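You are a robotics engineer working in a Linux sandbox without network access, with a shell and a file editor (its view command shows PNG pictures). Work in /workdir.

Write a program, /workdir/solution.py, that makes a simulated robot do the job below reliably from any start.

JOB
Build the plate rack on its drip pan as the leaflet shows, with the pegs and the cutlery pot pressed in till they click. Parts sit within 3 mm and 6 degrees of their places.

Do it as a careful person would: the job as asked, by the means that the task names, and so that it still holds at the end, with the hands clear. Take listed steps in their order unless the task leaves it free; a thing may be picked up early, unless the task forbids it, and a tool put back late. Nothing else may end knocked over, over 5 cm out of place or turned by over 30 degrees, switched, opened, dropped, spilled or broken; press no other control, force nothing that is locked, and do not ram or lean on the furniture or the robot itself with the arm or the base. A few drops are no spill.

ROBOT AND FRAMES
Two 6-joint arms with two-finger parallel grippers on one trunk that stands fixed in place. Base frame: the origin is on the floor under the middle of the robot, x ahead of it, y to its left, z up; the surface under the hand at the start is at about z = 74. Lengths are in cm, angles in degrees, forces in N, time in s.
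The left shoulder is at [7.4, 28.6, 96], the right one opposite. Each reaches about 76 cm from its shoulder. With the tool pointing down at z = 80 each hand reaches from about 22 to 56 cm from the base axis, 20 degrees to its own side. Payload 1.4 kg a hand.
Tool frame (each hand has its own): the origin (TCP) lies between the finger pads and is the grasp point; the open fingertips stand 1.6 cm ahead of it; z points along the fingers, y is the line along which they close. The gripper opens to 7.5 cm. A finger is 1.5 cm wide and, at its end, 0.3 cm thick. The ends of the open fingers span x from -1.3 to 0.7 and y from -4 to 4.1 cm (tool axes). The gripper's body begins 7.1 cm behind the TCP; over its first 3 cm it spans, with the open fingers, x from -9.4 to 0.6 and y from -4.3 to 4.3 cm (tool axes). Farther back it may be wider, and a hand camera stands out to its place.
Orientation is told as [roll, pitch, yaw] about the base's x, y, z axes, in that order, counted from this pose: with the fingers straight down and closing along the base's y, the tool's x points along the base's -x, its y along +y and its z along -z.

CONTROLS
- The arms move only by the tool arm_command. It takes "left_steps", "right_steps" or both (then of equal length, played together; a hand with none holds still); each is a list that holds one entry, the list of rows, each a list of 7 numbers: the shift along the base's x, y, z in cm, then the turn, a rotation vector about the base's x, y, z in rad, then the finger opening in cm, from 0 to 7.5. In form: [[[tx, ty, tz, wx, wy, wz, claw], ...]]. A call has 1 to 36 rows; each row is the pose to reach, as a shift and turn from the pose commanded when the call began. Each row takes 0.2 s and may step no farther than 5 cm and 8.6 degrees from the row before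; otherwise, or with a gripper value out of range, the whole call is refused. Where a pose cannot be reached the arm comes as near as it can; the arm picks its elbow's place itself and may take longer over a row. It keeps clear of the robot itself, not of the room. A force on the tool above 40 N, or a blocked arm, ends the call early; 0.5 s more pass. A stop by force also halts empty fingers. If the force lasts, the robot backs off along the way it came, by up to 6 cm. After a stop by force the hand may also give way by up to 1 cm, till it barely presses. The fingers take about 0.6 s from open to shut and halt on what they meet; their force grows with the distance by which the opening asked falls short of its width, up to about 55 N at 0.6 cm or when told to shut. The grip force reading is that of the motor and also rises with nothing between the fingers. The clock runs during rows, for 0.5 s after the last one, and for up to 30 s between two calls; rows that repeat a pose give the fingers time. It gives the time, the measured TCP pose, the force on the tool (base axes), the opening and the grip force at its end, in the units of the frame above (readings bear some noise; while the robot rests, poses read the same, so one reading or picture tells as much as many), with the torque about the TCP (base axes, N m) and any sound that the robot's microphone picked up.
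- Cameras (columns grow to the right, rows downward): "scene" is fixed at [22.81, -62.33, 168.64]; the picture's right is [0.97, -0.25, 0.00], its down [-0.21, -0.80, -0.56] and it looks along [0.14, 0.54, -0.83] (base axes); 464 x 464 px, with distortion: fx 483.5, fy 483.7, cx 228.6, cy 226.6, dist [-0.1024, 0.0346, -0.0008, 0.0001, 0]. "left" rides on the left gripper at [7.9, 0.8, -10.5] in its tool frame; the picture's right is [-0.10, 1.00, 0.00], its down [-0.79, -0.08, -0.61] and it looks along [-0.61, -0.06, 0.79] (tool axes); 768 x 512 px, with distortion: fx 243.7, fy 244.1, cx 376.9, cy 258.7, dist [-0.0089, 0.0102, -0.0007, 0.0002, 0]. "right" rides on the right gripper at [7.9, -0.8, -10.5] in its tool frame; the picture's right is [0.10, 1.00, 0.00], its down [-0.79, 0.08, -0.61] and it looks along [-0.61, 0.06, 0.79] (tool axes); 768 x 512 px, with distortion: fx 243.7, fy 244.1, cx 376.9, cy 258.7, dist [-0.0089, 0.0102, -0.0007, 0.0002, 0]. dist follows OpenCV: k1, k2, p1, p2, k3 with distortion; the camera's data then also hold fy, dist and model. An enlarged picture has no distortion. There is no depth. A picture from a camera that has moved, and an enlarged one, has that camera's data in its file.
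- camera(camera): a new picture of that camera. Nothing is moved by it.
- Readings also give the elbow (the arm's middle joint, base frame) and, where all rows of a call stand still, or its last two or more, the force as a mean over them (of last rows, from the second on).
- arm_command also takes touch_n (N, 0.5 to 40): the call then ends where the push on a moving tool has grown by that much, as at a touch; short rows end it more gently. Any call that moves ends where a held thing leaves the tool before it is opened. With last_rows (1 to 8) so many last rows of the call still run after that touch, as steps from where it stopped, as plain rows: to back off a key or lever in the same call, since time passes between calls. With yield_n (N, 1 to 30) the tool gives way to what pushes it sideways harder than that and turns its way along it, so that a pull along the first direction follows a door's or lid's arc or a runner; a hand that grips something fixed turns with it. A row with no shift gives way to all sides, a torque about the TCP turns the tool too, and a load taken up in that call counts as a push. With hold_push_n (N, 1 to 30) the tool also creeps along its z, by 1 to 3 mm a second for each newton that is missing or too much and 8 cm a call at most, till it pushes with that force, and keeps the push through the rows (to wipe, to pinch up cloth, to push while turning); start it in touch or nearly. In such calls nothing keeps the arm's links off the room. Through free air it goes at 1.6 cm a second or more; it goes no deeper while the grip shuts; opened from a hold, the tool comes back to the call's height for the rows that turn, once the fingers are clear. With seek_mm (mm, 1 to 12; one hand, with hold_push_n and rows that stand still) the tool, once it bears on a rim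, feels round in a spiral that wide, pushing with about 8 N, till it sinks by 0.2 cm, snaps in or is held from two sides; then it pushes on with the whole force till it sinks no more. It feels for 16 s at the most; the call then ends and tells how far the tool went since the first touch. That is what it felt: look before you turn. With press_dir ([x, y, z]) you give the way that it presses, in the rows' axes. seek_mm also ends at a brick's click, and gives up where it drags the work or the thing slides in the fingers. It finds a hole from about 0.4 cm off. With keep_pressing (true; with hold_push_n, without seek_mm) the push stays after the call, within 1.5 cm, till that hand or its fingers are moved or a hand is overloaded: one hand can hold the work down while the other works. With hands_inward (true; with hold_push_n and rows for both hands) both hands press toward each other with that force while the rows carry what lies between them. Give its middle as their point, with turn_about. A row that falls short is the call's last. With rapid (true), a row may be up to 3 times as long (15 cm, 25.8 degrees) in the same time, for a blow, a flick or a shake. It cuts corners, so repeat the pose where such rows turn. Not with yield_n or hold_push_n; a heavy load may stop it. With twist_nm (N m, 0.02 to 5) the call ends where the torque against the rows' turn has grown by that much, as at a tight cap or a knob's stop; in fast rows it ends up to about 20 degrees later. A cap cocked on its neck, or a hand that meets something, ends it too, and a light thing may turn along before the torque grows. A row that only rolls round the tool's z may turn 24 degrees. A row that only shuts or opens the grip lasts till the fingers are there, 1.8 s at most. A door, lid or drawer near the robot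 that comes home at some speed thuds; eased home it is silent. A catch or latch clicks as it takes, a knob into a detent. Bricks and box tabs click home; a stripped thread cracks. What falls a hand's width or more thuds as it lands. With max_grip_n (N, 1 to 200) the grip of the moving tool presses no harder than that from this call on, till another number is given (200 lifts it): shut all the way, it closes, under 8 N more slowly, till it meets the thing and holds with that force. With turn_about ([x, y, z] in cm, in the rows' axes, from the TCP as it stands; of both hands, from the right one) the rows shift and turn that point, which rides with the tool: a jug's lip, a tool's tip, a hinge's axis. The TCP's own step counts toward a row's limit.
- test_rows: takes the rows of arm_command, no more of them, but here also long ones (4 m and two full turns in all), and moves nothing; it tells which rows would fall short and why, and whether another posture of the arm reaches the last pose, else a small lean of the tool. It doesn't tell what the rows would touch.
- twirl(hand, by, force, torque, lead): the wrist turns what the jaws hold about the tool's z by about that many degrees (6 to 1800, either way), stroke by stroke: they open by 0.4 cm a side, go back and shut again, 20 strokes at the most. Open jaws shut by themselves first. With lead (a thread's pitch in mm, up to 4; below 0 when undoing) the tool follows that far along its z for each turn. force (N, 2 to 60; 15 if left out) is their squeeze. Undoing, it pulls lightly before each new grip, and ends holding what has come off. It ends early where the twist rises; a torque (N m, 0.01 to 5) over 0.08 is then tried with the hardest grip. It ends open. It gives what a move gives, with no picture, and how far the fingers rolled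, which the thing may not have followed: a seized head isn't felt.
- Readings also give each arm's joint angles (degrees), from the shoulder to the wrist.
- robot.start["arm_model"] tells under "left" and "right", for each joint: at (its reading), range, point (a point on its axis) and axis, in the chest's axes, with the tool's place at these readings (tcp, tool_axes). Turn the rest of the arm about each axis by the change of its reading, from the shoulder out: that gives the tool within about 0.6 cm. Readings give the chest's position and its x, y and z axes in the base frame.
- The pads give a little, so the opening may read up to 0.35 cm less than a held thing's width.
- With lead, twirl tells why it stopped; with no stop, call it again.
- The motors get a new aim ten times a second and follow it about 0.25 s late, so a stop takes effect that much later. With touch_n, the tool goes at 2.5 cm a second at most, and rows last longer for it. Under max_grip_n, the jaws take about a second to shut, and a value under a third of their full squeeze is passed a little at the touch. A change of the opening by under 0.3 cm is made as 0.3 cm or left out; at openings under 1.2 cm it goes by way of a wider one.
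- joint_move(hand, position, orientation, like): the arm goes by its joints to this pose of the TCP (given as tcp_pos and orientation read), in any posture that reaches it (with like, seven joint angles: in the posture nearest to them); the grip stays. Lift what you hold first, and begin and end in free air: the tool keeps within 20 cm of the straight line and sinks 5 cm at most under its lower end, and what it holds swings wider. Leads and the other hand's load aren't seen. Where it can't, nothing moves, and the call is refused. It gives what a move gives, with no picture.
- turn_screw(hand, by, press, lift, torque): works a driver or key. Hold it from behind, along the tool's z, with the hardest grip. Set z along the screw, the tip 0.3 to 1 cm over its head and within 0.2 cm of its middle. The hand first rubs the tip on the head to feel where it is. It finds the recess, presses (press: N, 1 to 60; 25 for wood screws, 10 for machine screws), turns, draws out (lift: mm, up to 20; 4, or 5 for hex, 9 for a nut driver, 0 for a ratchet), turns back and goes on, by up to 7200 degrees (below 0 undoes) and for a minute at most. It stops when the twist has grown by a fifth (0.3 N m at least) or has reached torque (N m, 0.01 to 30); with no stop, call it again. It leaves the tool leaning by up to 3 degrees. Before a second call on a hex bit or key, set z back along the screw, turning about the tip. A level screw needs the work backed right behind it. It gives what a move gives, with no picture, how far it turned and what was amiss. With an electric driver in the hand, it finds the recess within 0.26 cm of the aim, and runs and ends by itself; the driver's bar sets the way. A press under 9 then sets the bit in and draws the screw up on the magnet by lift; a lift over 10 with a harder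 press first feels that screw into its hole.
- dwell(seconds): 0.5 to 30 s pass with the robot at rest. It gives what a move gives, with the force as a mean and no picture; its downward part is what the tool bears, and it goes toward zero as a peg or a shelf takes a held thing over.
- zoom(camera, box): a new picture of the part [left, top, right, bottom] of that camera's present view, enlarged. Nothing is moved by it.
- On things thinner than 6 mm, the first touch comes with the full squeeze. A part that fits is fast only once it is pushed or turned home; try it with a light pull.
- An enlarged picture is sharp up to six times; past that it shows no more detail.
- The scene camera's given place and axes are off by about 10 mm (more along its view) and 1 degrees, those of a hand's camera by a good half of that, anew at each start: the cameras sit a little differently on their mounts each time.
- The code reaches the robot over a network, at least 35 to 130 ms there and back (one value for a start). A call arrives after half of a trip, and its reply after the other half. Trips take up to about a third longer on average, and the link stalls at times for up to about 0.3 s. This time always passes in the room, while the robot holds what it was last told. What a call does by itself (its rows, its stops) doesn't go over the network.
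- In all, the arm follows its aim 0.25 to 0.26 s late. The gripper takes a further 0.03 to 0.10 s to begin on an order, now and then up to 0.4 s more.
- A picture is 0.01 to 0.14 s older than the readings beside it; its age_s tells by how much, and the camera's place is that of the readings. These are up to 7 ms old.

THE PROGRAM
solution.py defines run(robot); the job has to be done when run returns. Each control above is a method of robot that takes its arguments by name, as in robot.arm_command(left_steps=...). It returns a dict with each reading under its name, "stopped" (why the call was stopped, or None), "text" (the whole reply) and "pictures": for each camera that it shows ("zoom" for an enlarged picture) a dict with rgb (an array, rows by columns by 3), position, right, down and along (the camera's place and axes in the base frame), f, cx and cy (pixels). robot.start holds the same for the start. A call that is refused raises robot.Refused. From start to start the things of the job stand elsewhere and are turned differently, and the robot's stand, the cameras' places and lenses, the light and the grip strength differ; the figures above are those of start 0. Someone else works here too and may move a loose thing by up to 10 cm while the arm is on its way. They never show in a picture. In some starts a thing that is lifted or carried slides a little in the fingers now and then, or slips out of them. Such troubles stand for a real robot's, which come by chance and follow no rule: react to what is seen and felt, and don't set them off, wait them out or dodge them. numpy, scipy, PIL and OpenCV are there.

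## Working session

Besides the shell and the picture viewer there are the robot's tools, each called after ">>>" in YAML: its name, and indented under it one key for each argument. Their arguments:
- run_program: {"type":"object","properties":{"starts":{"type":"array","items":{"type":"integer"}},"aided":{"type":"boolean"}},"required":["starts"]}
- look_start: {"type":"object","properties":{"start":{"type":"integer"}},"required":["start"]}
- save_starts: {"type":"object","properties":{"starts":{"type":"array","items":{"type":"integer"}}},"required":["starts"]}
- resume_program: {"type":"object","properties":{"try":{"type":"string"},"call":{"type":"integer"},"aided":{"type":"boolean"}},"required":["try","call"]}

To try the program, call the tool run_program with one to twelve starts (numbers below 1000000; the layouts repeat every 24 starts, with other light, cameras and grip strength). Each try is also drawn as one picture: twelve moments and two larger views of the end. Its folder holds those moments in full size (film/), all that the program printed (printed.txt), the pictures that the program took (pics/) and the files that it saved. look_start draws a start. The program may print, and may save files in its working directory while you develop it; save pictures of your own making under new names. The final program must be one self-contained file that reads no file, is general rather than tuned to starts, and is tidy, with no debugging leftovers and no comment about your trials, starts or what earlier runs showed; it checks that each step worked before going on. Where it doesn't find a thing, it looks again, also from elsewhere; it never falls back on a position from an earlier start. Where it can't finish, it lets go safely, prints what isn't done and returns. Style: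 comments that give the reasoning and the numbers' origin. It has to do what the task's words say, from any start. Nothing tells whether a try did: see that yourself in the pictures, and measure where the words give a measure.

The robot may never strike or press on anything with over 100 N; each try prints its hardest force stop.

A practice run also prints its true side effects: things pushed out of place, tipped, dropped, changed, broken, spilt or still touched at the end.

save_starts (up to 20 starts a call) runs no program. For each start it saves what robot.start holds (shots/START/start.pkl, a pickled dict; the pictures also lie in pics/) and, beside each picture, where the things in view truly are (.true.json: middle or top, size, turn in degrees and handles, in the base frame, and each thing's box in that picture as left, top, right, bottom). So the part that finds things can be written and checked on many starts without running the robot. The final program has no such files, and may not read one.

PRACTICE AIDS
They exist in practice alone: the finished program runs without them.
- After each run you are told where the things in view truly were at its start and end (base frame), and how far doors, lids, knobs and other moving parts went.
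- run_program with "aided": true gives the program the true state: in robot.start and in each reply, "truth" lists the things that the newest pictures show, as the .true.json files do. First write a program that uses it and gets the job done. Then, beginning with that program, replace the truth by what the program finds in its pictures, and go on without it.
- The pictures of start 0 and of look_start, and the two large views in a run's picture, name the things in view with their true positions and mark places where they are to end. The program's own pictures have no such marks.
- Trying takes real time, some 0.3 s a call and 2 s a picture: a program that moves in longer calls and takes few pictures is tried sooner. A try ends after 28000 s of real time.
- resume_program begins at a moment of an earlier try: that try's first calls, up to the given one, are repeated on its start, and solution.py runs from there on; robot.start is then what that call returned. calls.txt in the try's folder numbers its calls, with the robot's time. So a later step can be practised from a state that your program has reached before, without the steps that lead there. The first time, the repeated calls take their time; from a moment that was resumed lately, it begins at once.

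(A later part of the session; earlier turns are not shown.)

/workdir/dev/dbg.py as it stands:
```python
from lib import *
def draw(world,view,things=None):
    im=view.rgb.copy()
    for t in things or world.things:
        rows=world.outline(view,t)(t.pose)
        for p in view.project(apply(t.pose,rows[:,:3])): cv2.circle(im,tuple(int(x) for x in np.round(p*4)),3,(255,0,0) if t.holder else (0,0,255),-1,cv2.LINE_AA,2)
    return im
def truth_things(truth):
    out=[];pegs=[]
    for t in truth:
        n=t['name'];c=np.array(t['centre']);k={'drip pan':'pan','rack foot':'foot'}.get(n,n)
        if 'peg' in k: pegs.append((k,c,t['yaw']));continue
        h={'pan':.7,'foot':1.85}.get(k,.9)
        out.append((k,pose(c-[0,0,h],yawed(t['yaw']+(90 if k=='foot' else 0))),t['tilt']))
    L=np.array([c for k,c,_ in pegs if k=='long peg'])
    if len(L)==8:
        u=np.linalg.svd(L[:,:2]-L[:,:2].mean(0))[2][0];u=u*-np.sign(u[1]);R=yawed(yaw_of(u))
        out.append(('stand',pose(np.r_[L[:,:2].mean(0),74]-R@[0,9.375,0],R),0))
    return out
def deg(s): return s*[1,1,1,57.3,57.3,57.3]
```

```bash
cd /workdir; cat src/c_shapes.py src/g_plan.py
```

```text
# ---------------------------------------------------------------------------------------------
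# The kit. Sizes (cm) are measured on enlarged hand-camera pictures. A part's frame has z up as
# the part sits in the rack, x along its length, and its origin in the face that it rests on.
# ---------------------------------------------------------------------------------------------

TABLE_Z = 74.0
BOARD = np.array([25.9, 31.9, 0.8])      # the board that the pegs stand on
PAN_HALF, PAN_RIM, PAN_FLOOR, PAN_CORNER = np.array([15.77, 11.08]), 1.37, 0.4, 1.6
LUG_HEIGHT = 0.55                        # three lugs in each corner take a foot's end: middles, half sizes
LUGS = [((10.46, 7.55), (0.15, 1.0)), ((13.54, 7.55), (0.15, 1.0)), ((12.0, 9.82), (1.0, 0.15))]
FOOT = np.array([18.95, 2.37, 2.2])
PIN_X, PIN_RADIUS, PIN_HEIGHT = (-6.8, 0.0, 6.8), 0.4, 1.5
RAIL = np.array([28.0, 2.8, 1.78])
PIN_HOLE_X, PEG_HOLE_X, HOLE_RADIUS, POT_HOLE_RADIUS = 12.0, (-7.5, -2.5, 2.5, 7.5), 0.48, 0.8
PEG_RADIUS, CAP_RADIUS, CAP_HEIGHT, TENON_RADIUS, TENON = 0.65, 0.83, 1.1, 0.4, 1.2
CHAMFER = 0.15                           # on the ends of pins and tenons
PEG_HEIGHT = {"long peg": 10.5, "short peg": 6.4}
POT_RADIUS, POT_HEIGHT, POT_WALL, STUB_RADIUS = 2.9, 8.4, 0.2, 0.73
COLLAR_RADIUS, COLLAR_TOP = 0.99, 2.12
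RING_AT, RING_RADIUS, RING_TOP = (0.0, -10.0), 2.3, 2.2
STAND_SLOTS = ([("long peg", (x, y)) for y in (12.5, 6.25) for x in (-9, -3, 3, 9)]
               + [("short peg", (x, 0)) for x in (-9, -3, 3)])


def stroke(points, outward, shade=0, mark=0, spacing=0.4):
    """Outline rows along a run of points: point, tangent, outward direction, shade and mark.

    shade is +1 where the inside is darker, -1 where it is lighter and 0 where that is open.
    mark is 1 on the features that tell a part from its neighbours and from shadows."""
    points = np.asarray(points, float)
    run = np.r_[0, np.cumsum(norm(np.diff(points, axis=0)))]
    count = max(2, round(run[-1] / spacing))
    at = (np.arange(count) + 0.5) * run[-1] / count
    piece = np.searchsorted(run, at) - 1
    tangent = unit(np.diff(points, axis=0))[piece]
    outward = np.cross(tangent, UP) if outward is None else np.tile(outward, (count, 1))
    return np.c_[points[piece] + tangent * (at - run[piece])[:, None], tangent, outward, np.tile([shade, mark], (count, 1))]


def circle(x, y, z, radius, shade=0, mark=1):
    angle = np.linspace(0, math.tau, max(14, int(radius * 16)), endpoint=False)
    outward = np.c_[np.cos(angle), np.sin(angle), 0 * angle]
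    return np.c_[[x, y, z] + radius * outward, np.cross(UP, outward), outward, np.tile([shade, mark], (len(angle), 1))]


def moved_rows(frame, rows):
    return np.c_[apply(frame, rows[:, :3]), rows[:, 3:6] @ frame[:3, :3].T, rows[:, 6:9] @ frame[:3, :3].T, rows[:, 9:]]


class Shape:
    """Boxes (middle, size), upright rods (x, y, bottom, top, radius) and lines that show on them.
    Plain boxes, and all above the ceiling, are in the way but give no outline."""

    def __init__(self, boxes=(), rods=(), lines=(), plain=(), ceiling=np.inf):
        self.boxes, self.rods, self.lines, self.plain = list(boxes), list(rods), list(lines), list(plain)
        self.ceiling = ceiling
        solids = [(*middle, *np.divide(size, 2), 0) for middle, size in self.boxes + self.plain]
        solids += [(x, y, (low + high) / 2, r, r, (high - low) / 2, 1) for x, y, low, high, r in self.rods]
        solids = np.reshape(solids, (-1, 7))
        self.middles, self.halves, self.round = solids[:, :3], solids[:, 3:6], solids[:, 6] > 0
        self.low, self.high = (self.middles - self.halves).min(0), (self.middles + self.halves).max(0)

    def bearing(self, other, x, y, z, ceiling=np.inf):
        """This shape with another one, made of rods and lines, standing on it."""
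        rods = [np.add(rod, (x, y, z, z, 0)) for rod in other.rods]
        lines = [moved_rows(pose((x, y, z)), rows) for rows in other.lines]
        return Shape(self.boxes, self.rods + rods, self.lines + lines, self.plain, ceiling)

    def outline(self, eye):
        """The rows of all edges that face the eye."""
        rows = list(self.lines)
        for middle, half in zip(self.middles[:len(self.boxes)], self.halves):
            for axis, a, b in ((0, 1, 2), (1, 2, 0), (2, 0, 1)):
                for sa, sb in itertools.product((-1, 1), repeat=2):
                    if half[axis] > 0.5 and (sa * (eye - middle)[a] > half[a] or sb * (eye - middle)[b] > half[b]):
                        corner, run = np.zeros(3), np.zeros(3)
                        corner[[a, b]], run[axis] = (sa, sb), half[axis] - 0.1
                        rows.append(stroke([middle + corner * half - run, middle + corner * half + run], corner))
        for x, y, low, high, radius in self.rods:
            toward = math.atan2(eye[1] - y, eye[0] - x)
            aside = math.acos(radius / max(radius, math.hypot(eye[0] - x, eye[1] - y)))
            for angle in (toward - aside, toward + aside) if high - low > 0.5 else ():
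                outward = np.array([math.cos(angle), math.sin(angle), 0])
                ends = [[x, y, low + 0.15], [x, y, high - 0.15]] + radius * outward
                rows.append(stroke(ends, outward, mark=high - low < 2, spacing=min(0.4, (high - low) / 6)))
        rows = np.vstack(rows)
        return rows[rows[:, 2] < self.ceiling]

    def hides(self, points, eye, shrink=0.06):
        """Which of the points lie behind one of the solids, shrunk a little, as seen from the eye."""
        start, ray, half = points[:, None] - self.middles, (eye - points)[:, None] + 1e-9, self.halves - shrink
        near, far = (-half - start) / ray, (half - start) / ray
        enter, leave = np.minimum(near, far).max(-1), np.maximum(near, far).min(-1)
        closest = -(start * ray)[..., :2].sum(-1) / (ray ** 2)[..., :2].sum(-1)
        closest = np.clip(closest, np.maximum(enter, 0), leave)
        through = ~self.round | (norm((start + closest[..., None] * ray)[..., :2]) < half[:, 0])
        return ((enter < leave) & (leave > 0) & (enter < 1) & through).any(1)

    def distance(self, points):
        off = np.abs(points[:, None] - self.middles)
        off[:, self.round, :2] = norm(off[:, self.round, :2])[..., None] * [1, 0]
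        off -= self.halves
        return (norm(np.maximum(off, 0)) + np.minimum(off.max(-1), 0)).min(-1)

    def balls(self):
        """Rows of x, y, z and radius along each solid's longest axis, as thick as the solid."""
        rows = []
        for middle, half in zip(self.middles, self.halves):
            radius = np.sort(half)[1]
            run = np.eye(3)[half.argmax()] * (half.max() - 0.6 * radius)
            count = int(2 * half.max() / max(radius, 0.6)) + 1 if half.min() > 0.2 else 0
            rows.append(np.linspace((*(middle - run), radius), (*(middle + run), radius), count))
        return np.vstack(rows)


class Balls:
    """A solid made of balls, given as rows of x, y, z and radius."""

    def __init__(self, rows):
        self.middles, self.radii = rows[:, :3], rows[:, 3]
        self.low, self.high = self.middles.min(0), self.middles.max(0)

    def hides(self, points, eye):
        """Which of the points lie behind a ball, widened by 3.5 mm to close the gaps between the balls."""
        ray = unit(eye - points)
        along = (self.middles @ ray.T).T - (points * ray).sum(1, keepdims=True)
        return ((along > 0) & (cdist(points, self.middles, "sqeuclidean") - along ** 2 < (self.radii + 0.35) ** 2)).any(1)

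    def distance(self, points):
        return (cdist(points, self.middles) - self.radii).min(1)


def block(size):
    return (0, 0, size[2] / 2), size


def on_side(size, side):
    """The pose of a bar that has rolled onto one side, in the frame of one that lies flat there."""
    return pose(size[1] / 2 * UP, turn([side * math.pi / 2, 0, 0])) @ pose(-size[2] / 2 * UP)


def pan_shape():
    angle = np.linspace(0, math.tau, 32, endpoint=False) + math.pi / 32
    way = np.c_[np.cos(angle), np.sin(angle)]
    rim = np.c_[(PAN_HALF - PAN_CORNER) * np.sign(way) + PAN_CORNER * way, np.full(32, PAN_RIM)]
    walls = [block([*2 * PAN_HALF, PAN_FLOOR])]
    for sign in (-1, 1):
        walls.append(((sign * (PAN_HALF[0] - 0.3), 0, 0.65), (0.5, 2 * PAN_HALF[1] - 1, 1.3)))
        walls.append(((0, sign * (PAN_HALF[1] - 0.3), 0.65), (2 * PAN_HALF[0] - 1, 0.5, 1.3)))
    ring = np.array([(1, 1), (-1, 1), (-1, -1), (1, -1), (1, 1)])
    lugs = [stroke(np.c_[corner * middle + ring * half, [PAN_FLOOR + LUG_HEIGHT] * 5], None, shade=-1, spacing=0.5)
            for corner in ring[:4] for middle, half in LUGS]
    return Shape(lines=[stroke(np.r_[rim, rim[:1]], None, shade=-1, mark=1), *lugs], plain=walls)


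def rail_shape(last_radius):
    holes = [(x, HOLE_RADIUS) for x in (-PIN_HOLE_X, PIN_HOLE_X) + PEG_HOLE_X[:3]] + [(PEG_HOLE_X[3], last_radius)]
    return Shape([block(RAIL)], lines=[circle(x, 0, RAIL[2], radius, shade=1) for x, radius in holes])


def peg_shape(height, cap):
    rods = [(0, 0, -TENON, 0, TENON_RADIUS), (0, 0, 0, height - cap, PEG_RADIUS)]
    lines = [circle(0, 0, -TENON + CHAMFER, TENON_RADIUS), circle(0, 0, 0, PEG_RADIUS)]
    if cap:
        rods.append((0, 0, height - cap, height, CAP_RADIUS))
        lines.append(circle(0, 0, height - cap, CAP_RADIUS))
    return Shape(rods=rods, lines=lines + [circle(0, 0, height, CAP_RADIUS if cap else PEG_RADIUS)])


def pot_shape():
    bevel = 0.33
    return Shape(rods=[(0, 0, -TENON, 0, STUB_RADIUS), (0, 0, 0, bevel, POT_RADIUS - POT_WALL), (0, 0, bevel, POT_HEIGHT, POT_RADIUS)],
                 lines=[circle(0, 0, -TENON + 0.08, STUB_RADIUS), circle(0, 0, 0, STUB_RADIUS),
                        circle(0, 0, 0, POT_RADIUS - POT_WALL, mark=0), circle(0, 0, bevel, POT_RADIUS, mark=0),
                        circle(0, 0, POT_HEIGHT, POT_RADIUS, mark=0), circle(0, 0, POT_HEIGHT, POT_RADIUS - POT_WALL, shade=1)])


def stand_shape(slots):
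    """The peg board with its collars, the pot's ring, and pegs in the given slots."""
    shape = Shape([block(BOARD)],
                  [(x, y, BOARD[2], COLLAR_TOP, COLLAR_RADIUS) for _, (x, y) in STAND_SLOTS]
                  + [(*RING_AT, BOARD[2], RING_TOP, RING_RADIUS)],
                  [circle(x, y, z, radius, shade) for _, (x, y) in STAND_SLOTS for z, radius, shade in (
                      (BOARD[2], COLLAR_RADIUS, 1), (COLLAR_TOP, COLLAR_RADIUS, 0), (COLLAR_TOP, HOLE_RADIUS, 1))]
                  + [circle(*RING_AT, RING_TOP, RING_RADIUS)])
    for kind, (x, y) in slots:
        shape = shape.bearing(SHAPES[kind], x, y, COLLAR_TOP)
    return shape


SHAPES = {
    "pan": pan_shape(),
    "foot": Shape([block(FOOT)], [(x, 0, FOOT[2], FOOT[2] + PIN_HEIGHT - CHAMFER, PIN_RADIUS) for x in PIN_X],
                  [circle(x, 0, FOOT[2] + z, PIN_RADIUS) for x in PIN_X for z in (0, PIN_HEIGHT - CHAMFER)]),
    "plain rail": rail_shape(HOLE_RADIUS),
    "green rail": rail_shape(POT_HOLE_RADIUS),
    "long peg": peg_shape(PEG_HEIGHT["long peg"], 0),
    "short peg": peg_shape(PEG_HEIGHT["short peg"], CAP_HEIGHT),
    "pot": pot_shape(),
}
SHAPES["stand"] = stand_shape(STAND_SLOTS)
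# The robot's own chest plate with the posts of its arms, in the base frame.
CHEST = Shape(rods=[(6, y, 85, 100, 5.5) for y in (-30, 30)], plain=[((0, 0, 82.5), (32.4, 90, 6.4))])

# A finger's silhouette as the hand camera sees it (tool axes, y from the finger's inner face):
# down the back edge, across the tip and up the outer front edge.
FINGER = np.array([(-3.1, 0, -2.1), (-0.64, 0, 1.21), (0.6, 0, 1.21), (0.6, 0.25, 1.21), (0.6, 0.47, 0),
                   (0.6, 0.75, -1.5), (0.6, 1.59, -3.5)])


def finger_outline(opening):
    sides = [(FINGER + [0, opening / 2, 0]) * [1, sign, 1] for sign in (-1, 1)]
    return np.vstack([stroke(side[part], np.multiply(outward, [1, sign, 1]), shade=1, mark=1, spacing=0.2)
                      for side, sign in zip(sides, (-1, 1))
                      for part, outward in ((slice(0, 3), (0, -1, 0)), (slice(2, 4), (0, 0, 1)), (slice(3, 7), (0, 1, 0)))])


def hand_balls(opening):
    """The hand as rows of x, y, z and radius in the tool's frame. A finger is a wedge that widens
    toward -x; behind the palm come the motor, the camera's bracket and the camera."""
    finger = np.vstack([
        np.linspace((0.45, 0.15, 1.4, 0.2), (0.2, 0.4, -1.5, 0.4), 5),
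        np.linspace((0.0, 0.6, -2.6, 0.6), (-0.6, 1.25, -5.8, 1.25), 3),
        np.linspace((-0.4, 0.15, 1.4, 0.2), (-3.0, 0.4, -1.5, 0.45), 6),
        np.linspace((-4.0, 0.6, -2.8, 0.65), (-8.4, 1.2, -6.0, 1.25), 4),
        [(-1.4, 0.4, -1.4, 0.45), (-2.0, 0.8, -3.4, 0.8), (-3.6, 1.25, -5.6, 1.25)]]) + [0, opening / 2, 0, 0]
    palm = [(x, y, -8.0, 1.35) for x in (-8.4, -5.8, -3.2, -0.7) for y in (-3.2, -1.1, 1.1, 3.2)]
    return np.vstack([finger, finger * [1, -1, 1, 1], palm,
                      np.linspace((-4.4, 0, -11.5, 3.1), (-4.4, 0, -17.5, 3.3), 3),
                      np.linspace((0.0, 0, -11.5, 1.1), (6.0, 0, -11.5, 1.1), 4), [(8.5, 0, -11.3, 2.4)]])


# ---------------------------------------------------------------------------------------------
# Keeping clear
# ---------------------------------------------------------------------------------------------

FAR = 4.0         # cm of clearance beyond which more makes no difference
LINK = 4.0        # radius of the wrist's motors and the forearm
CRUISE = 8.0      # cm over the table: above anything that may lie there unnoticed


def link_points(linkage, tools):
    """For each tool pose, points in the wrist's motors and the forearm."""
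    _, joint, axis = linkage.chain(linkage.joints(tools))
    return np.stack([joint[:, 4] + 7 * axis[:, 4], joint[:, 3], 0.8 * joint[:, 3] + 0.2 * joint[:, 2]], 1)


def arm_solid(arm, tool, opening):
    """An arm as something for the other one to keep clear of, with the pose of that solid."""
    links = apply(inv(tool), link_points(arm.linkage, tool[None])[0])
    return Balls(np.r_[hand_balls(opening), np.c_[links, [LINK] * len(links)]]), tool


def riding(tools, balls):
    """The middles of balls that ride with the tool, for each tool pose."""
    return balls[:, :3] @ np.swapaxes(tools[..., :3, :3], -1, -2) + tools[..., None, :3, 3]


def nearness(solid, tools, balls):
    """For each tool pose: how near the balls that ride with the tool come to the solid."""
    return piecewise(lambda some: (solid.distance(riding(some, balls).reshape(-1, 3)).reshape(len(some), -1) - balls[:, 3]).min(1), tools)


class Room:
    """A snapshot of what there is to run into: the table, and solids with their poses."""

    def __init__(self, solids):
        self.solids = [(solid, inv(frame)) for solid, frame in solids]

    def distance(self, points):
        flat = points.reshape(-1, 3)
        out = flat[:, 2] - TABLE_Z
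        for solid, back in self.solids:
            local = apply(back, flat)
            near = np.flatnonzero(((local > solid.low - FAR - LINK) & (local < solid.high + FAR + LINK)).all(1))
            out[near] = np.minimum(out[near], solid.distance(local[near]))
        return out.reshape(points.shape[:-1])

    def clearance(self, arm, tools, balls):
        """For each tool pose: how near the balls or the arm's links come to anything."""
        links = self.distance(link_points(arm.linkage, tools)).min(1) - LINK
        return np.minimum(np.minimum(FAR, links), nearness(self, tools, balls))

    def route(self, arm, goal, balls):
        """Legs of joint readings from where the arm is to the goal: the shortest way, over a few
        poses above and inward of both ends, that gains clearance and height as it leaves the ends."""
        def heights(tools):
            return (riding(tools, balls)[..., 2] - balls[:, 3]).min(1) - TABLE_Z

        ends = np.array([arm.tool, goal])
        vias = [ends]
        for end in [*ends, nudged(arm.tool, gap(goal, arm.tool) / 2)]:
            inward = unit((arm.linkage.base - end[:3, 3]) * [1, 1, 0])
            vias.append([pose(up * UP + back * inward) @ end for up in (2, 4, 8, 13, 19) for back in (0, 3, 7, 14)])
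        vias.append([tool_pose(arm.linkage.base + yawed(way) @ [32, 0, 6], way, 25) for way in (-50, -25, 0, 25, 50)])
        tools = np.concatenate(vias)
        q, free = arm.joints_for(tools), self.clearance(arm, tools, balls)
        usable = (arm.linkage.slack(q) > 2) & (free > min(2.0, free[:2].min()) - 0.15)
        usable[:2] = True
        q, tools = q[usable], tools[usable]
        cost = cdist(tools[:, :3, 3], tools[:, :3, 3]) + 12 * cdist(q, q) + 6
        checked = {}
        while True:
            lengths, before = dijkstra(cost, indices=0, return_predecessors=True)
            hops, node = [], 1
            while node:
                hops, node = [(before[node], node)] + hops, before[node]
            for a, b in hops:
                if (a, b) not in checked:
                    leg = np.linspace(q[a], q[b], int(cost[a, b] / 1.5))
                    along = arm.tools_at(leg)
                    away, clear = cdist(along[:, :3, 3], ends[:, :3, 3]), self.clearance(arm, along, balls)
                    lack = max((np.minimum(2.0, (free[:2] + 0.25 * away).min(1)) - clear).max(),
                               0.2 * (np.minimum(CRUISE, (heights(ends) + 0.5 * away).min(1)) - heights(along)).max())
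                    checked[a, b] = leg, clear.min() > min(0.5, free[:2].min() - 0.3)
                    # A way that lacks some of the margin is a last resort, and one that touches is none.
                    if lack > 0.15 or not checked[a, b][1]:
                        cost[a, b] += 300 * lack + (0 if checked[a, b][1] else 1e5)
                        break
            else:
                if not all(checked[hop][1] for hop in hops):
                    raise Unreachable(f"the {arm.side} arm finds no free way")
                return [checked[hop][0] for hop in hops]
```

```bash
cd /workdir; cat src/a_geom.py src/b_kin.py src/f_arm.py
```

```text
import functools
import itertools
import math

import cv2
import numpy as np
from scipy import ndimage
from scipy.linalg import block_diag
from scipy.sparse.csgraph import dijkstra
from scipy.spatial.distance import cdist
from scipy.spatial.transform import Rotation

# ---------------------------------------------------------------------------------------------
# Poses are 4 x 4 matrices (cm). A step is a shift and a rotation vector (rad), six numbers.
# ---------------------------------------------------------------------------------------------

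UP = np.array([0.0, 0.0, 1.0])
FINGERS_DOWN = np.diag([-1.0, 1.0, -1.0])  # the tool's axes at orientation [0, 0, 0]


def pose(position=(0, 0, 0), rotation=None):
    out = np.eye(4)
    out[:3, 3] = position
    if rotation is not None:
        out[:3, :3] = rotation
    return out


def turn(vector):
    return cv2.Rodrigues(np.array(vector, float))[0]


def yawed(degrees):
    return turn([0, 0, math.radians(degrees)])


def yaw_of(vector):
    return math.degrees(math.atan2(vector[1], vector[0]))


def wrap(degrees, period=360):
    return (degrees + period / 2) % period - period / 2


def norm(vector):
    return np.linalg.norm(vector, axis=-1)


def unit(vector):
    return vector / (norm(vector)[..., None] + 1e-12)


def angle_between(a, b):
    return math.degrees(math.atan2(norm(np.cross(a, b)), np.dot(a, b)))


def inv(frame):
    return pose(-frame[:3, :3].T @ frame[:3, 3], frame[:3, :3].T)


def apply(frame, points):
    return np.asarray(points, float) @ frame[:3, :3].T + frame[:3, 3]


def raised(frame, height):
    return pose(height * UP) @ frame


def nudged(frame, step):
    """The frame shifted and turned about its own origin, in its parent's axes."""
    return pose(frame[:3, 3] + step[:3], turn(step[3:]) @ frame[:3, :3])


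def gap(frame, start):
    """The step that nudged() needs to get from start to frame."""
    return np.r_[frame[:3, 3] - start[:3, 3], Rotation.from_matrix(frame[:3, :3] @ start[:3, :3].T).as_rotvec()]


def aligned(frame, axis, direction):
    """The frame turned the shortest way till its axis number `axis` has this direction."""
    pivot = unit(np.cross(frame[:3, axis], direction))
    return nudged(frame, np.r_[0, 0, 0, pivot * math.radians(angle_between(frame[:3, axis], direction))])


def carried(lever):
    """The matrix that takes a small step of a rigid body at one point to the point `lever` away."""
    out = np.eye(6)
    out[:3, 3:] = np.cross(np.eye(3), lever).T
    return out


def in_axes(frame):
    """The matrix that takes a step from the frame's axes to its parent's."""
    return block_diag(frame[:3, :3], frame[:3, :3])


def spread(shift, degrees):
    """Covariance of a step from its standard deviations, one for all axes or one for each."""
    return np.diag(np.r_[np.broadcast_to(shift, 3), np.radians(np.broadcast_to(degrees, 3))] ** 2)


def piecewise(function, stack):
    """A function of a long stack, taken a hundred at a time to spare memory."""
    return np.concatenate([function(stack[first:first + 100]) for first in range(0, len(stack), 100)] or [np.zeros(0)])


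def tool_pose(position, heading, lean):
    """Fingers closing level, the camera looking toward `heading`, and the fingers swung from
    straight down toward that heading by `lean` (degrees)."""
    return pose(position, yawed(heading) @ turn([0, -math.radians(lean), 0]) @ FINGERS_DOWN)


# ---------------------------------------------------------------------------------------------
# Arm kinematics
# ---------------------------------------------------------------------------------------------

class Linkage:
    """One arm in closed form, sized from robot.start["arm_model"]. Its methods also take stacks.

    Joint vectors (rad) are alike for both arms: azimuth, shoulder, elbow, wrist pitch, wrist
    swing and roll, the last two being zero with the camera on the robot's side of the hand."""

    def __init__(self, model, chest):
        point = np.array(model["point"]) + chest
        axis = np.array(model["axis"])
        tcp, tool_z = np.array(model["tcp"]) + chest, -axis[6] * np.sign(axis[6][2])
        self.base = np.r_[point[0][:2], point[1][2]]
        self.offset = norm(point[1] - self.base)
        self.upper, self.fore = norm(point[3] - point[1]), norm(point[4] - point[3])
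        wrist = point[5] + axis[5] * ((point[4] - point[5]) @ axis[5])
        self.neck = norm(wrist - point[4])
        self.length = (tcp - wrist) @ tool_z
        self.crank = norm(tcp - wrist - self.length * tool_z)
        self.kink = math.radians(model["at"][3] - angle_between(point[3] - point[1], point[4] - point[3]))
        self.limits = np.radians(np.delete(model["range"], 2, axis=0))
        self.limits[0] = np.sort(self.limits[0] * axis[0][2])
        self.limits[2, 0] = max(self.limits[2, 0], self.kink + 0.15)  # a straight elbow is no use
        self.limits[4] -= math.pi / 2

    def chain(self, q):
        """The tool's pose, and a point on and the direction of each joint's axis."""
        q = np.moveaxis(q, -1, 0)[..., None]
        out = np.cos(q[0]) * [1, 0, 0] + np.sin(q[0]) * [0, 1, 0]
        side = np.cos(q[0]) * [0, 1, 0] - np.sin(q[0]) * [1, 0, 0]

        def along(angle):
            return out * np.sin(angle) + UP * np.cos(angle)

        shoulder = self.base + self.offset * out
        elbow = shoulder + self.upper * along(q[1])
        pitch = elbow + self.fore * along(q[1] + q[2] - self.kink)
        neck, hinge = along(q[1] + q[2] + q[3]), along(q[1] + q[2] + q[3] - math.pi / 2)
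        wrist = pitch + self.neck * neck
        z = neck * np.cos(q[4]) + side * np.sin(q[4])
        unrolled = side * np.cos(q[4]) - neck * np.sin(q[4])
        x = -hinge * np.cos(q[5]) + unrolled * np.sin(q[5])
        y = unrolled * np.cos(q[5]) + hinge * np.sin(q[5])
        tool = np.tile(np.eye(4), z.shape[:-1] + (1, 1))
        tool[..., :3, :] = np.stack([x, y, z, wrist + self.length * z + self.crank * x], -1)
        return (tool, np.stack([self.base + 0 * z, shoulder, elbow, pitch, wrist, wrist], -2),
                np.stack([UP + 0 * z, side, side, side, hinge, z], -2))

    def joints(self, tool):
        """The joint vector with the elbow up that gives this pose; the elbow is straight if none does."""
        x, y, z, tcp = np.moveaxis(tool[..., :3, :], -1, 0)
        wrist = tcp - self.length * z - self.crank * x - self.base
        out = unit(wrist * [1, 1, 0])
        neck = np.arctan2((z * out).sum(-1), z[..., 2]) % math.tau
        swing = np.arcsin(np.clip(out[..., 0] * z[..., 1] - out[..., 1] * z[..., 0], -1, 1))
        far = norm(wrist[..., :2]) - self.offset - self.neck * np.sin(neck)
        high = wrist[..., 2] - self.neck * np.cos(neck)
        bend = np.arccos(np.clip((far ** 2 + high ** 2 - self.upper ** 2 - self.fore ** 2)
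                                 / (2 * self.upper * self.fore), -1, 1))
        shoulder = np.arctan2(far, high) - np.arctan2(self.fore * np.sin(bend), self.upper + self.fore * np.cos(bend))
        hinge = UP * np.sin(neck)[..., None] - out * np.cos(neck)[..., None]
        roll = np.arctan2((y * hinge).sum(-1), -(x * hinge).sum(-1))
        elbow = bend + self.kink
        return np.stack([np.arctan2(out[..., 1], out[..., 0]), shoulder, elbow, neck - shoulder - elbow, swing, roll], -1)

    def slack(self, q):
        """Degrees to the nearest joint limit."""
        return np.degrees(np.minimum(q - self.limits[:, 0], self.limits[:, 1] - q).min(-1))

    def jacobian(self, q):
        """The tool's step for a turn of each joint."""
        tool, points, axes = self.chain(q)
        return np.c_[np.cross(axes, tool[:3, 3] - points), axes].T

    def push_torques(self, q, force, through):
        """N m on each joint from an upward force (N) on the line through a point."""
        _, points, axes = self.chain(q)
        return (np.cross(through - points, force * UP) * axes).sum(-1) / 100

    def weight_torques(self, q):
        """N m on each joint, from rough masses (kg): only their run over the postures matters."""
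        tool, points, axes = self.chain(q)
        roll_axis = points[..., 5, :] + 5.5 * tool[..., :3, 2]
        loads = [(1.0, points[..., 1:3, :].mean(-2), 1), (0.5, points[..., 2, :], 1),
                 (0.7, points[..., 2:4, :].mean(-2), 2), (0.35, points[..., 3, :], 2), (0.5, points[..., 4, :], 3),
                 (0.95, roll_axis + 0.6 * tool[..., :3, 0], 5)]
        return sum((np.cross(at[..., None, :] - points, -0.0981 * mass * UP) * axes).sum(-1) * (np.arange(6) <= last)
                   for mass, at, last in loads)


# ---------------------------------------------------------------------------------------------
# One arm: its errors, its moves and its camera
# ---------------------------------------------------------------------------------------------

# The true pose differs from the read one by: joint offsets; a wobble of the joints that changes
# as they move; sag under weight; a step of the arm's base; and a step of the camera's mount.
# The priors are the task's figures, shared out as fits to pictures of the kit share them out.
OFFSETS, WOBBLE, SAG, BASE, MOUNT = slice(0, 6), slice(6, 12), slice(12, 19), slice(19, 25), slice(25, 31)
WOBBLE_SPREAD = np.radians([0.12, 0.1, 0.1, 0.15, 0.15, 0.15])
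PLAY = math.radians(0.14)  # the first joint's wobble is its backlash, this much to either side
ARM_PRIOR = block_diag(np.diag(np.radians([0.8, 0.8, 0.8, 1.8, 2.2, 2.8]) ** 2), np.diag(WOBBLE_SPREAD ** 2),
                       np.diag(np.radians([0.1, 0.15, 0.4, 0.8, 0.2, 0.2, 0.2]) ** 2),
                       spread(0.5, (0.8, 1.0, 0)), spread(0.6, 0.6))
FULL_OPEN = 7.5
# The joints are springs: N m per rad that they trail their aim, from the readings under a push.
STIFFNESS = np.degrees([2.0, 6.2, 7.0, 0.23, 0.18, 0.1])
# Parts of the camera's picture to enlarge: all that the gripper leaves free, and the work at the fingertips.
WIDE, CLOSE = [84, 0, 684, 400], [168, 0, 600, 288]
AFAR, AFAR_RAY = [276, 132, 492, 276], (0, -0.22, 1)  # the other hand's work, and that part's middle in the camera's axes


class Failed(Exception):
    """A step did not work out; the job looks again and tries anew."""


class Unreachable(Failed):
    """A move was not made, or not all of it, but nothing was touched."""


class Missing(Failed):
    """The places of these things are in doubt, and they have to be sought anew."""

    def __init__(self, things, why=None):
        super().__init__(why or "the " + " and the ".join(thing.kind for thing in things) + " did not show where expected")
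        self.things = things


class Arm:
    def __init__(self, robot, side, world):
        self.robot, self.side, self.world = robot, side, world
        self.linkage = Linkage(robot.start["arm_model"][side], np.array(robot.start["chest position"]))
        self.errors, self.slot, self.q = np.zeros(len(ARM_PRIOR)), None, np.zeros(6)
        self.load = np.zeros(6)  # N m on the joints from what the hand pushes on
        world.enter(self, ARM_PRIOR)
        self.take(robot.start)
        self.given_mount = inv(self.read) @ camera_pose(robot.start["pictures"][side])
        self.aim = self.read     # what the present command would read in free air, on average
        self.opening, self.clicks = FULL_OPEN, 0
        self.tried = []          # tool poses that were tried for the part in hand and have not served

    # -- From readings to true poses and back

    def sag_slopes(self, q):
        """Joint turns per sag number: four joints flex with their load, three lie on one side of their play."""
        torque = (self.linkage.weight_torques(q) + self.load)[..., None] * np.eye(6)
        return np.concatenate([torque[..., 1:5], np.tanh(torque[..., 3:] / 0.1)], -1)

    def joint_errors(self, q):
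        return self.errors[OFFSETS] + self.errors[WOBBLE] + self.sag_slopes(q) @ self.errors[SAG]

    def amend(self, step):
        self.errors = self.errors + step
        self.stance = nudged(pose(self.linkage.base), self.errors[BASE]) @ pose(-self.linkage.base)
        self.true_q = self.q + self.joint_errors(self.q)
        self.tool = self.stance @ self.linkage.chain(self.true_q)[0]

    @property
    def mount(self):
        return nudged(self.given_mount, self.errors[MOUNT])

    @property
    def eye(self):
        return self.tool @ self.mount

    @property
    def pose(self):
        return self.tool

    @property
    def shape(self):
        return Balls(hand_balls(self.width))

    def tool_slopes(self):
        jacobian, out = self.linkage.jacobian(self.true_q), np.zeros((6, len(self.errors)))
        out[:, OFFSETS] = out[:, WOBBLE] = jacobian
        out[:, SAG], out[:, BASE] = jacobian @ self.sag_slopes(self.q), carried(self.tool[:3, 3] - self.linkage.base)
        return out

    def mount_slopes(self):
        out = np.zeros((6, len(self.errors)))
        out[:, MOUNT] = in_axes(self.tool)
        return out

    def joints_for(self, tools):
        """The joint readings at which the tool truly has these poses."""
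        q = self.linkage.joints(inv(self.stance) @ tools)
        return q - self.joint_errors(q - self.errors[OFFSETS])

    def tools_at(self, q):
        return self.stance @ self.linkage.chain(q + self.joint_errors(q))[0]

    def rewobble(self, keep, fresh, mean):
        slot, step = self.slot[WOBBLE], np.zeros(len(self.errors))
        self.world.remap(slot, self.world.wide(slot, keep * np.eye(6)), np.diag(fresh ** 2))
        step[WOBBLE] = mean - self.errors[WOBBLE]
        self.amend(step)

    def unsettle(self, keep, size=1.0):
        """Part of the wobble is drawn anew, `size` times as wide as in free air."""
        self.rewobble(keep, math.sqrt(1 - keep ** 2) * size * WOBBLE_SPREAD, keep * self.errors[WOBBLE])

    def take(self, reply):
        orientation = Rotation.from_euler("xyz", reply[self.side + "_orientation"], degrees=True).as_matrix()
        self.read = pose(reply[self.side + "_tcp_pos"], orientation @ FINGERS_DOWN)
        self.width = reply[self.side + "_grip_width"]
        self.force = np.array(reply.get(self.side + "_mean force") or reply[self.side + "_ft_force"], float)
        turned, self.q = self.linkage.joints(self.read) - self.q, self.linkage.joints(self.read)
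        # The wobble is mostly new after the joints have turned by 20 degrees.
        keep = np.full(6, 0.93 * math.exp(-norm(turned) / 0.35))
        fresh, mean = np.sqrt(1 - keep ** 2) * WOBBLE_SPREAD, keep * self.errors[WOBBLE]
        # No weight loads the first joint, so in a slow turn its link stays put till the motor has crossed the play.
        left = self.errors[WOBBLE][0] - turned[0]
        keep[0], fresh[0], mean[0] = (0, WOBBLE_SPREAD[0], 0) if abs(turned[0]) > 12 * PLAY else (
            0.95 if abs(left) < PLAY else 0.3, 0.3 * PLAY, np.clip(left, -PLAY, PLAY))
        self.rewobble(keep, fresh, mean)

    # -- Moves

    def send(self, steps, opening=None, free=True):
        """Play steps from the commanded pose. Each move lands about 0.6 mm off by chance and keeps about
        half of the last one's miss, so a reading in free air counts for 0.6 in what the aim is taken to be."""
        self.opening = float(np.clip(self.opening if opening is None else opening, 0, FULL_OPEN))
        rows = [[*map(float, step), self.opening] for step in steps]
        reply = self.robot.arm_command(**{self.side + "_steps": [rows]})
        self.take(reply)
        miss, balked = gap(self.read, nudged(self.aim, steps[-1])), "out of reach" in reply["text"]
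        self.aim = nudged(nudged(self.aim, steps[-1]), miss * (1 if reply["stopped"] or balked else 0.6 * free))
        self.clicks += any("heard" in line and ("snap" in line or "click" in line) for line in reply["text"].splitlines())
        if reply["stopped"]:
            self.load = np.zeros(6)  # the robot has backed off
            raise Failed(f"the {self.side} arm stopped: {reply['stopped']}")
        if balked and norm(miss[:3]) > 0.5:
            raise Unreachable(f"the {self.side} arm fell short")

    def follow(self, legs, pace=3.5):
        """Go along legs of joint readings at up to `pace` cm a row. The arm lags a quarter of a
        second and would cut corners, so each leg starts and ends slowly."""
        poses = []
        for leg in [np.r_[[self.linkage.joints(self.aim)], legs[0][1:]], *legs[1:]]:
            tools = self.linkage.chain(leg)[0]
            steps = np.array([gap(b, a) for a, b in zip(tools, tools[1:])])
            run = np.r_[0, np.cumsum(np.maximum(norm(steps[:, :3]) / pace, norm(steps[:, 3:]) / 0.125))]
            speeds = np.minimum(1, np.arange(1, math.ceil(run[-1]) + 3) * 0.4)
            at = np.cumsum(np.minimum(speeds, speeds[::-1]))
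            poses.extend(self.linkage.chain(np.array([np.interp(at * run[-1] / at[-1], run, q) for q in leg.T]).T)[0])
        start = self.aim
        for first in range(0, len(poses), 36):
            self.send([gap(tool, start) for tool in poses[first:first + 36]], free=first + 36 >= len(poses))
            start = poses[first:first + 36][-1]

    def line(self, tool, pace=2.0):
        """Move the tool straight toward a true pose, as far as the joints allow. Tells whether they allow all of it."""
        step = gap(tool, self.tool)
        leg = self.joints_for(np.array([nudged(self.tool, step * part) for part in np.linspace(0, 1, 12)]))
        slack = self.linkage.slack(leg)
        count = np.cumprod(slack >= min(0.5, slack[0])).sum()
        if count > 1:
            self.follow([leg[:count]], pace)
        return count == len(leg)

    def steer(self, tool, free=True):
        """A short, slow step to a true pose, and a rest. The first joint's motor takes up its play where the
        link has to turn, and else waits in the middle of it. The aim allows for the springs' giving way to the load."""
        q = self.joints_for(tool)
        q[0] += self.errors[WOBBLE][0] + np.clip(3 * (q[0] - self.q[0]), -PLAY, PLAY)
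        step = gap(self.linkage.chain(q - self.load / STIFFNESS)[0], self.aim)
        count = min(35, 2 + int(max(norm(step[:3]) / 0.5, norm(step[3:]) / 0.05)))
        self.send([step * part for part in [*np.linspace(0, 1, count + 1)[1:], 1]], free=free)

    def settle(self, tool, within):
        """Bring the tool's point to within so many cm of its place, or as near as two steps get."""
        for _ in range(2):
            if norm(gap(tool, self.tool)[:3]) > within:
                self.steer(tool)

    def push(self, tool, force, through):
        """Hold the tool at its true pose against an upward force on the line through a point."""
        before, self.load = self.load, self.linkage.push_torques(self.q, force, through)
        try:
            self.steer(tool, free=False)
        except Unreachable:  # the aim did not get there, so the springs are at least as taut as before
            self.load, self.aim = before, self.linkage.chain(self.q - before / STIFFNESS)[0]
            raise

    def grip(self, opening):
        self.send([np.zeros(6)], opening, free=False)

    # -- The camera

    def picture(self, box):
        view = View(next(iter(self.robot.zoom(camera=self.side, box=box)["pictures"].values())), self.eye)
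        view.arm, view.q = self, self.q
        return view
```

```bash
cd /workdir; export OMP_NUM_THREADS=1 OPENBLAS_NUM_THREADS=1; cat tmp/tr.py; cat dev/lg; dev/lg 024_start82 60 130 | cut -c1-220
```

```text
import sys;sys.path.insert(0,'/workdir/dev')
from dbg import *
for n in sys.argv[2:]:
    D=shot(sys.argv[1],int(n));job=loads(D['post']);tr=truth_things(D['truth']);P=[T for k,T,_ in tr if k=='pan']
    if not P: print(n,'no pan');continue
    P=P[0]
    if P[:3,0]@job.pan.frame[:3,0]<0: P=P@pose(rotation=yawed(180))
    f=lambda T:f'{T[:3,3]} {wrap(yaw_of(T[:,0]),180):.1f}'
    print(n,'pan est',f(job.pan.frame),'true',f(P))
    for t in job.world.things:
        if t.kind in('foot','plain rail','green rail'):
            L=inv(job.pan.frame)@t.pose;c=[(inv(P)@T,tl) for k,T,tl in tr if k==t.kind]
            if c and norm(L[:2,3])<20: T,tl=min(c,key=lambda x:norm(x[0][:3,3]-L[:3,3]));print('   ',t.kind,'est',f(L),'true',f(T),'tilt',tl)
#!/bin/bash
# lg run [from [to]] : compact log
awk -v a=${2:-0} -v b=${3:-99999} '{ if (match($0,/\[[0-9]+\]/)) n=substr($0,RSTART+1,RLENGTH-2)+0; if (n>=a && n<=b) print }' /workdir/runs/*$1/log.txt | cut -c1-190
  [60] steer* [ 0.07 -0.17  0.36] -> [ 0.08 -0.16  0.21] F [-0.9  0.   2.1] play -0.09
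  [61] steer* [ 0.08 -0.16  0.54] -> [ 0.13 -0.08  0.44] F [-1.5  1.9  3.1] play -0.03
  [62] steer* [0. 0. 0.] -> [ 0.06 -0.06  0.12] F [ 0.8 -1.1 -1.4] play -0.02
  [65] look r st+66/63:0.11 po+63/73:0.59
[65] t108 fetch left foot
[65] t108 choose left foot
   choose -> (left foot [0.  0.  2.2]z[ 0.17 -0.   -0.98])  
[65] t108 pick left foot [0.  0.  2.2]z[ 0.17 -0.   -0.98]
  [68] look l pa+71/80:0.12 gr+84/88:0.11 pl+83/87:0.03 pl+81/88:0.01 fo+72/67:0.01 fo+66/63:0.00
  [70] look l pa+69/76:0.13 gr+84/87:0.18 pl+85/92:0.03 pl+80/84:0.02 fo+62/69:0.01 fo+66/64:0.03
  [71] steer [-0.12 -0.12  0.13] -> [-0.03  0.15  0.06] F [-1.9 -0.2  0.6] play -0.14
  [74] look l pa+66/77:0.12 gr+83/86:0.10 pl+83/89:0.03 pl+83/88:0.01 fo+68/69:0.01 fo*+70/67:0.16
   pick -> None inhand [-0.02 -0.01 -0.01  0.38  0.51  0.3 ] w 2.31 
   fetch -> foot  
[74] t121 fit left foot foot
  [76] look l pa+76/82:0.13 st+77/67:0.04 pl+85/75:0.16 pl+84/86:0.04 fo+66/65:0.03 fo*+78/70:0.04
  [78] look l pa+69/74:0.08 st+87/87:0.07 pl+83/80:0.07 fo+61/62:0.02 fo*+77/71:0.01
  [79] steer [0.07 0.06 0.16] -> [-0.05  0.11 -0.09] F [ 1.1 -0.2 -1.3] play 0.14
  [80] look l pa+65/75:0.07 st+86/86:0.06 pl+84/80:0.04 fo+62/61:0.02 fo*+77/70:0.01
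  [81] steer [-0.09  0.15 -0.15] -> [ 0.08 -0.04  0.  ] F [-1.4  1.2 -1.1] play 0.14
  [82] look l pa+71/77:0.08 st+84/84:0.06 pl+84/79:0.06 fo+61/61:0.02 fo*+77/70:0.01
  [83] steer [ 0.1  -0.04  0.02] -> [-0.03 -0.   -0.1 ] F [-1.5  1.6 -0.4] play 0.14
  [84] look l pa+73/76:0.04 st+83/83:0.07 pl+83/80:0.01 fo+61/62:0.02 fo*+77/70:0.01
   line_up -> None [[-0.04, 0.02, 0.93], [-0.04, -0.02, 0.89]] tilt 0.1 F [-1.5  1.6 -0.4] 
  [85] steer* [-0.03  0.    0.86] -> [-0.18  0.08  0.5 ] F [ 0.9 -0.7  4.8] play 0.12
  [86] look l pa+64/71:0.12 st+87/87:0.07 pl+83/79:0.09 fo+62/63:0.02 fo*+77/70:0.00
   lower -> False [[-0.18, 0.01, 0.66], [-0.18, 0.04, 0.6]] tilt 0.2 F [ 0.9 -0.7  4.8] 
  [87] steer [ 0.    0.   -0.44] -> [-0.06  0.01 -0.2 ] F [ 0.4  1.1 -2.6] play -0.02
   back_off -> None [[-0.25, -0.03, 0.81], [-0.24, 0.09, 0.84]] tilt 0.1 F [ 0.4  1.1 -2.6] 
  [88] look l pa+68/76:0.13 st+86/86:0.10 pl+83/81:0.08 fo+62/61:0.03 fo*+78/71:0.05
  [89] steer [-0.28  0.08 -0.25] -> [-0.01 -0.05  0.03] F [-0.9 -0.1 -1.3] play 0.14
  [90] look l pa+70/74:0.01 st+87/87:0.04 pl+82/79:0.03 fo+62/63:0.02 fo*+77/71:0.01
   line_up -> None [[-0.02, -0.09, 1.03], [-0.01, -0.01, 1.0]] tilt 0.2 F [-0.9 -0.1 -1.3] 
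  [91] steer* [-0.01 -0.05  0.96] -> [-0.08 -0.01  0.48] F [0.7 1.  6.8] play 0.08
  [92] look l pa+70/72:0.16 st+87/87:0.05 pl+86/81:0.06 fo+61/62:0.01 fo*+78/72:0.01
   lower -> False [[-0.03, -0.1, 0.65], [-0.02, -0.01, 0.66]] tilt 0.5 F [0.7 1.  6.8] 
  [93] steer [ 0.    0.   -0.44] -> [-0.05  0.03 -0.07] F [ 0.5  0.2 -2.1] play -0.00
   back_off -> None [[-0.08, -0.06, 1.02], [-0.07, 0.01, 0.92]] tilt 0.6 F [ 0.5  0.2 -2.1] 
  [94] look l pa+72/75:0.11 st+85/85:0.05 pl+84/80:0.08 fo+62/61:0.03 fo*+76/69:0.03
  [95] steer [-0.16 -0.14 -0.11] -> [ 0.01 -0.01  0.07] F [ 2.1 -1.9 -0.9] play -0.14
  [96] look l pa+71/75:0.05 st+87/87:0.03 pl+84/81:0.03 fo+62/62:0.02 fo*+77/70:0.01
   line_up -> None [[0.01, 0.07, 1.04], [0.02, 0.16, 1.06]] tilt 0.2 F [ 2.1 -1.9 -0.9] 
  [97] steer* [-0.02 -0.03  1.  ] -> [0.13 0.01 0.34] F [-1.  -0.1  4.1] play 0.14
  [98] steer* [0.13 0.01 0.67] -> [0.11 0.07 0.57] F [-2.5  0.1  6.3] play 0.12
  [99] look l pa+68/76:0.23 st+87/87:0.02 pl+85/81:0.09 fo+62/60:0.03 fo*+75/67:0.00
   lower -> False [[0.17, 0.08, 0.36], [0.18, 0.14, 0.57]] tilt 0.8 F [-2.5  0.1  6.3] 
  [100] steer [ 0.    0.   -0.64] -> [ 0.05 -0.03 -0.12] F [ 0.1 -0.5 -2.3] play -0.03
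   back_off -> None [[0.23, 0.06, 0.85], [0.23, 0.1, 1.1]] tilt 0.9 F [ 0.1 -0.5 -2.3] 
  [101] look l pa+68/76:0.20 st+87/87:0.05 pl+84/80:0.09 fo+61/60:0.03 fo*+75/66:0.01
  [102] steer [ 0.11  0.29 -0.16] -> [0.18 0.02 0.33] F [-2.7  2.  -0.4] play 0.14
  [103] look l pa+70/75:0.08 st+87/87:0.02 pl+83/80:0.01 fo+61/62:0.01 fo*+75/67:0.01
  [104] steer [0.24 0.01 0.38] -> [ 0.07 -0.04  0.12] F [-1.8  0.5  0. ] play -0.14
  [105] look l pa+70/77:0.03 st+87/87:0.02 pl+83/79:0.02 fo+62/60:0.01 fo*+75/66:0.00
   line_up -> None [[0.05, -0.19, 1.12], [0.05, -0.2, 1.15]] tilt 0.2 F [-1.8  0.5  0. ] 
  [106] steer* [ 0.08 -0.04  1.08] -> [-0.08 -0.    0.49] F [-1.9  1.7  7.3] play -0.14
  [107] look l pa+72/78:0.17 st+87/87:0.02 pl+86/81:0.08 fo+62/61:0.01 fo*+78/70:0.01
   lower -> False [[-0.02, -0.08, 0.67], [-0.02, -0.07, 0.58]] tilt 0.3 F [-1.9  1.7  7.3] 
  [108] steer [ 0.    0.   -0.44] -> [-0.12  0.06 -0.23] F [ 2.5 -1.6 -2. ] play -0.10
   back_off -> None [[-0.14, -0.0, 0.79], [-0.15, -0.02, 0.79]] tilt 0.2 F [ 2.5 -1.6 -2. ] 
  [109] look l pa+70/77:0.15 st+87/87:0.09 pl+85/82:0.09 fo+63/61:0.05 fo*+78/71:0.03
  [110] steer [-0.37  0.07 -0.31] -> [-0.12  0.   -0.03] F [ 2. -1. -2.] play -0.14
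  [111] look l pa+71/78:0.06 st+87/87:0.01 pl+84/80:0.02 fo+63/62:0.01 fo*+77/70:0.01
  [112] steer [-0.13 -0.01 -0.01] -> [-0.15  0.02  0.01] F [ 2.6 -2.2 -1.3] play -0.08
  [113] look l pa+71/77:0.03 st+87/87:0.02 pl+85/81:0.03 fo+61/62:0.02 fo*+78/71:0.00
  [114] steer [-0.16  0.03  0.01] -> [ 0.04 -0.04  0.15] F [-1.7  1.4 -1.8] play 0.14
  [115] look l pa+70/76:0.07 st+87/87:0.04 pl+83/79:0.03 fo+63/61:0.01 fo*+77/70:0.00
   line_up -> None [[0.22, -0.07, 1.17], [0.22, -0.08, 1.18]] tilt 0.1 F [-1.7  1.4 -1.8] 
  [116] steer* [ 0.07 -0.04  1.12] -> [ 0.01 -0.    0.34] F [ 0.9 -0.9  5.4] play 0.10
  [117] look l pa+65/70:0.13 st+84/84:0.03 pl+86/81:0.07 fo+61/60:0.01 fo*+74/64:0.01
   lower -> False [[0.25, -0.0, 0.36], [0.25, -0.08, 0.54]] tilt 0.6 F [ 0.9 -0.9  5.4] 
  [118] steer [ 0.    0.   -0.64] -> [ 0.08 -0.05 -0.16] F [ 0.5 -0.6 -1.5] play 0.06
   back_off -> None [[0.33, -0.07, 0.84], [0.33, -0.12, 1.03]] tilt 0.7 F [ 0.5 -0.6 -1.5] 
  [119] look l pa+71/75:0.11 st+87/87:0.05 pl+86/80:0.06 fo+60/60:0.02 fo*+76/67:0.02
  [120] steer [ 0.45 -0.09 -0.17] -> [0.15 0.03 0.03] F [ 3.4 -1.  -1.7] play 0.14
  [121] look l pa+69/76:0.03 st+87/87:0.04 pl+84/82:0.02 fo+63/63:0.02 fo*+76/68:0.01
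  [122] steer [0.17 0.02 0.04] -> [0.01 0.09 0.05] F [-2.5  1.3  0.1] play 0.10
  [123] look l pa+67/75:0.05 st+87/87:0.02 pl+84/82:0.04 fo+63/63:0.02 fo*+77/70:0.00
  [124] steer [0.02 0.09 0.1 ] -> [0.08 0.05 0.13] F [-1.5  1.7  0.1] play 0.12
  [125] look l pa+71/77:0.04 st+87/87:0.01 pl+83/80:0.01 fo+63/62:0.01 fo*+76/68:0.00
  [126] steer [0.1  0.04 0.15] -> [ 0.   -0.05  0.12] F [-2.1  1.1 -0.1] play -0.08
  [127] look l pa+70/77:0.02 st+87/87:0.02 pl+83/79:0.01 fo+62/62:0.01 fo*+77/70:0.00
   line_up -> None [[-0.14, -0.0, 1.1], [-0.14, -0.03, 1.14]] tilt 0.2 F [-2.1  1.1 -0.1] 
  [128] steer* [ 0.01 -0.04  1.07] -> [-0.13  0.04  0.39] F [ 0.7 -0.3  5.6] play 0.06
  [129] steer* [-0.13  0.04  0.72] -> [-0.13  0.01  0.48] F [-3.3  2.1  9.9] play -0.04
  [130] look l pa+67/77:0.20 st+87/87:0.01 pl+85/82:0.06 fo+61/59:0.02 fo*+78/72:0.05
   lower -> False [[-0.29, 0.03, 0.65], [-0.3, 0.02, 0.05]] tilt 2.2 F [-3.3  2.1  9.9] 
```

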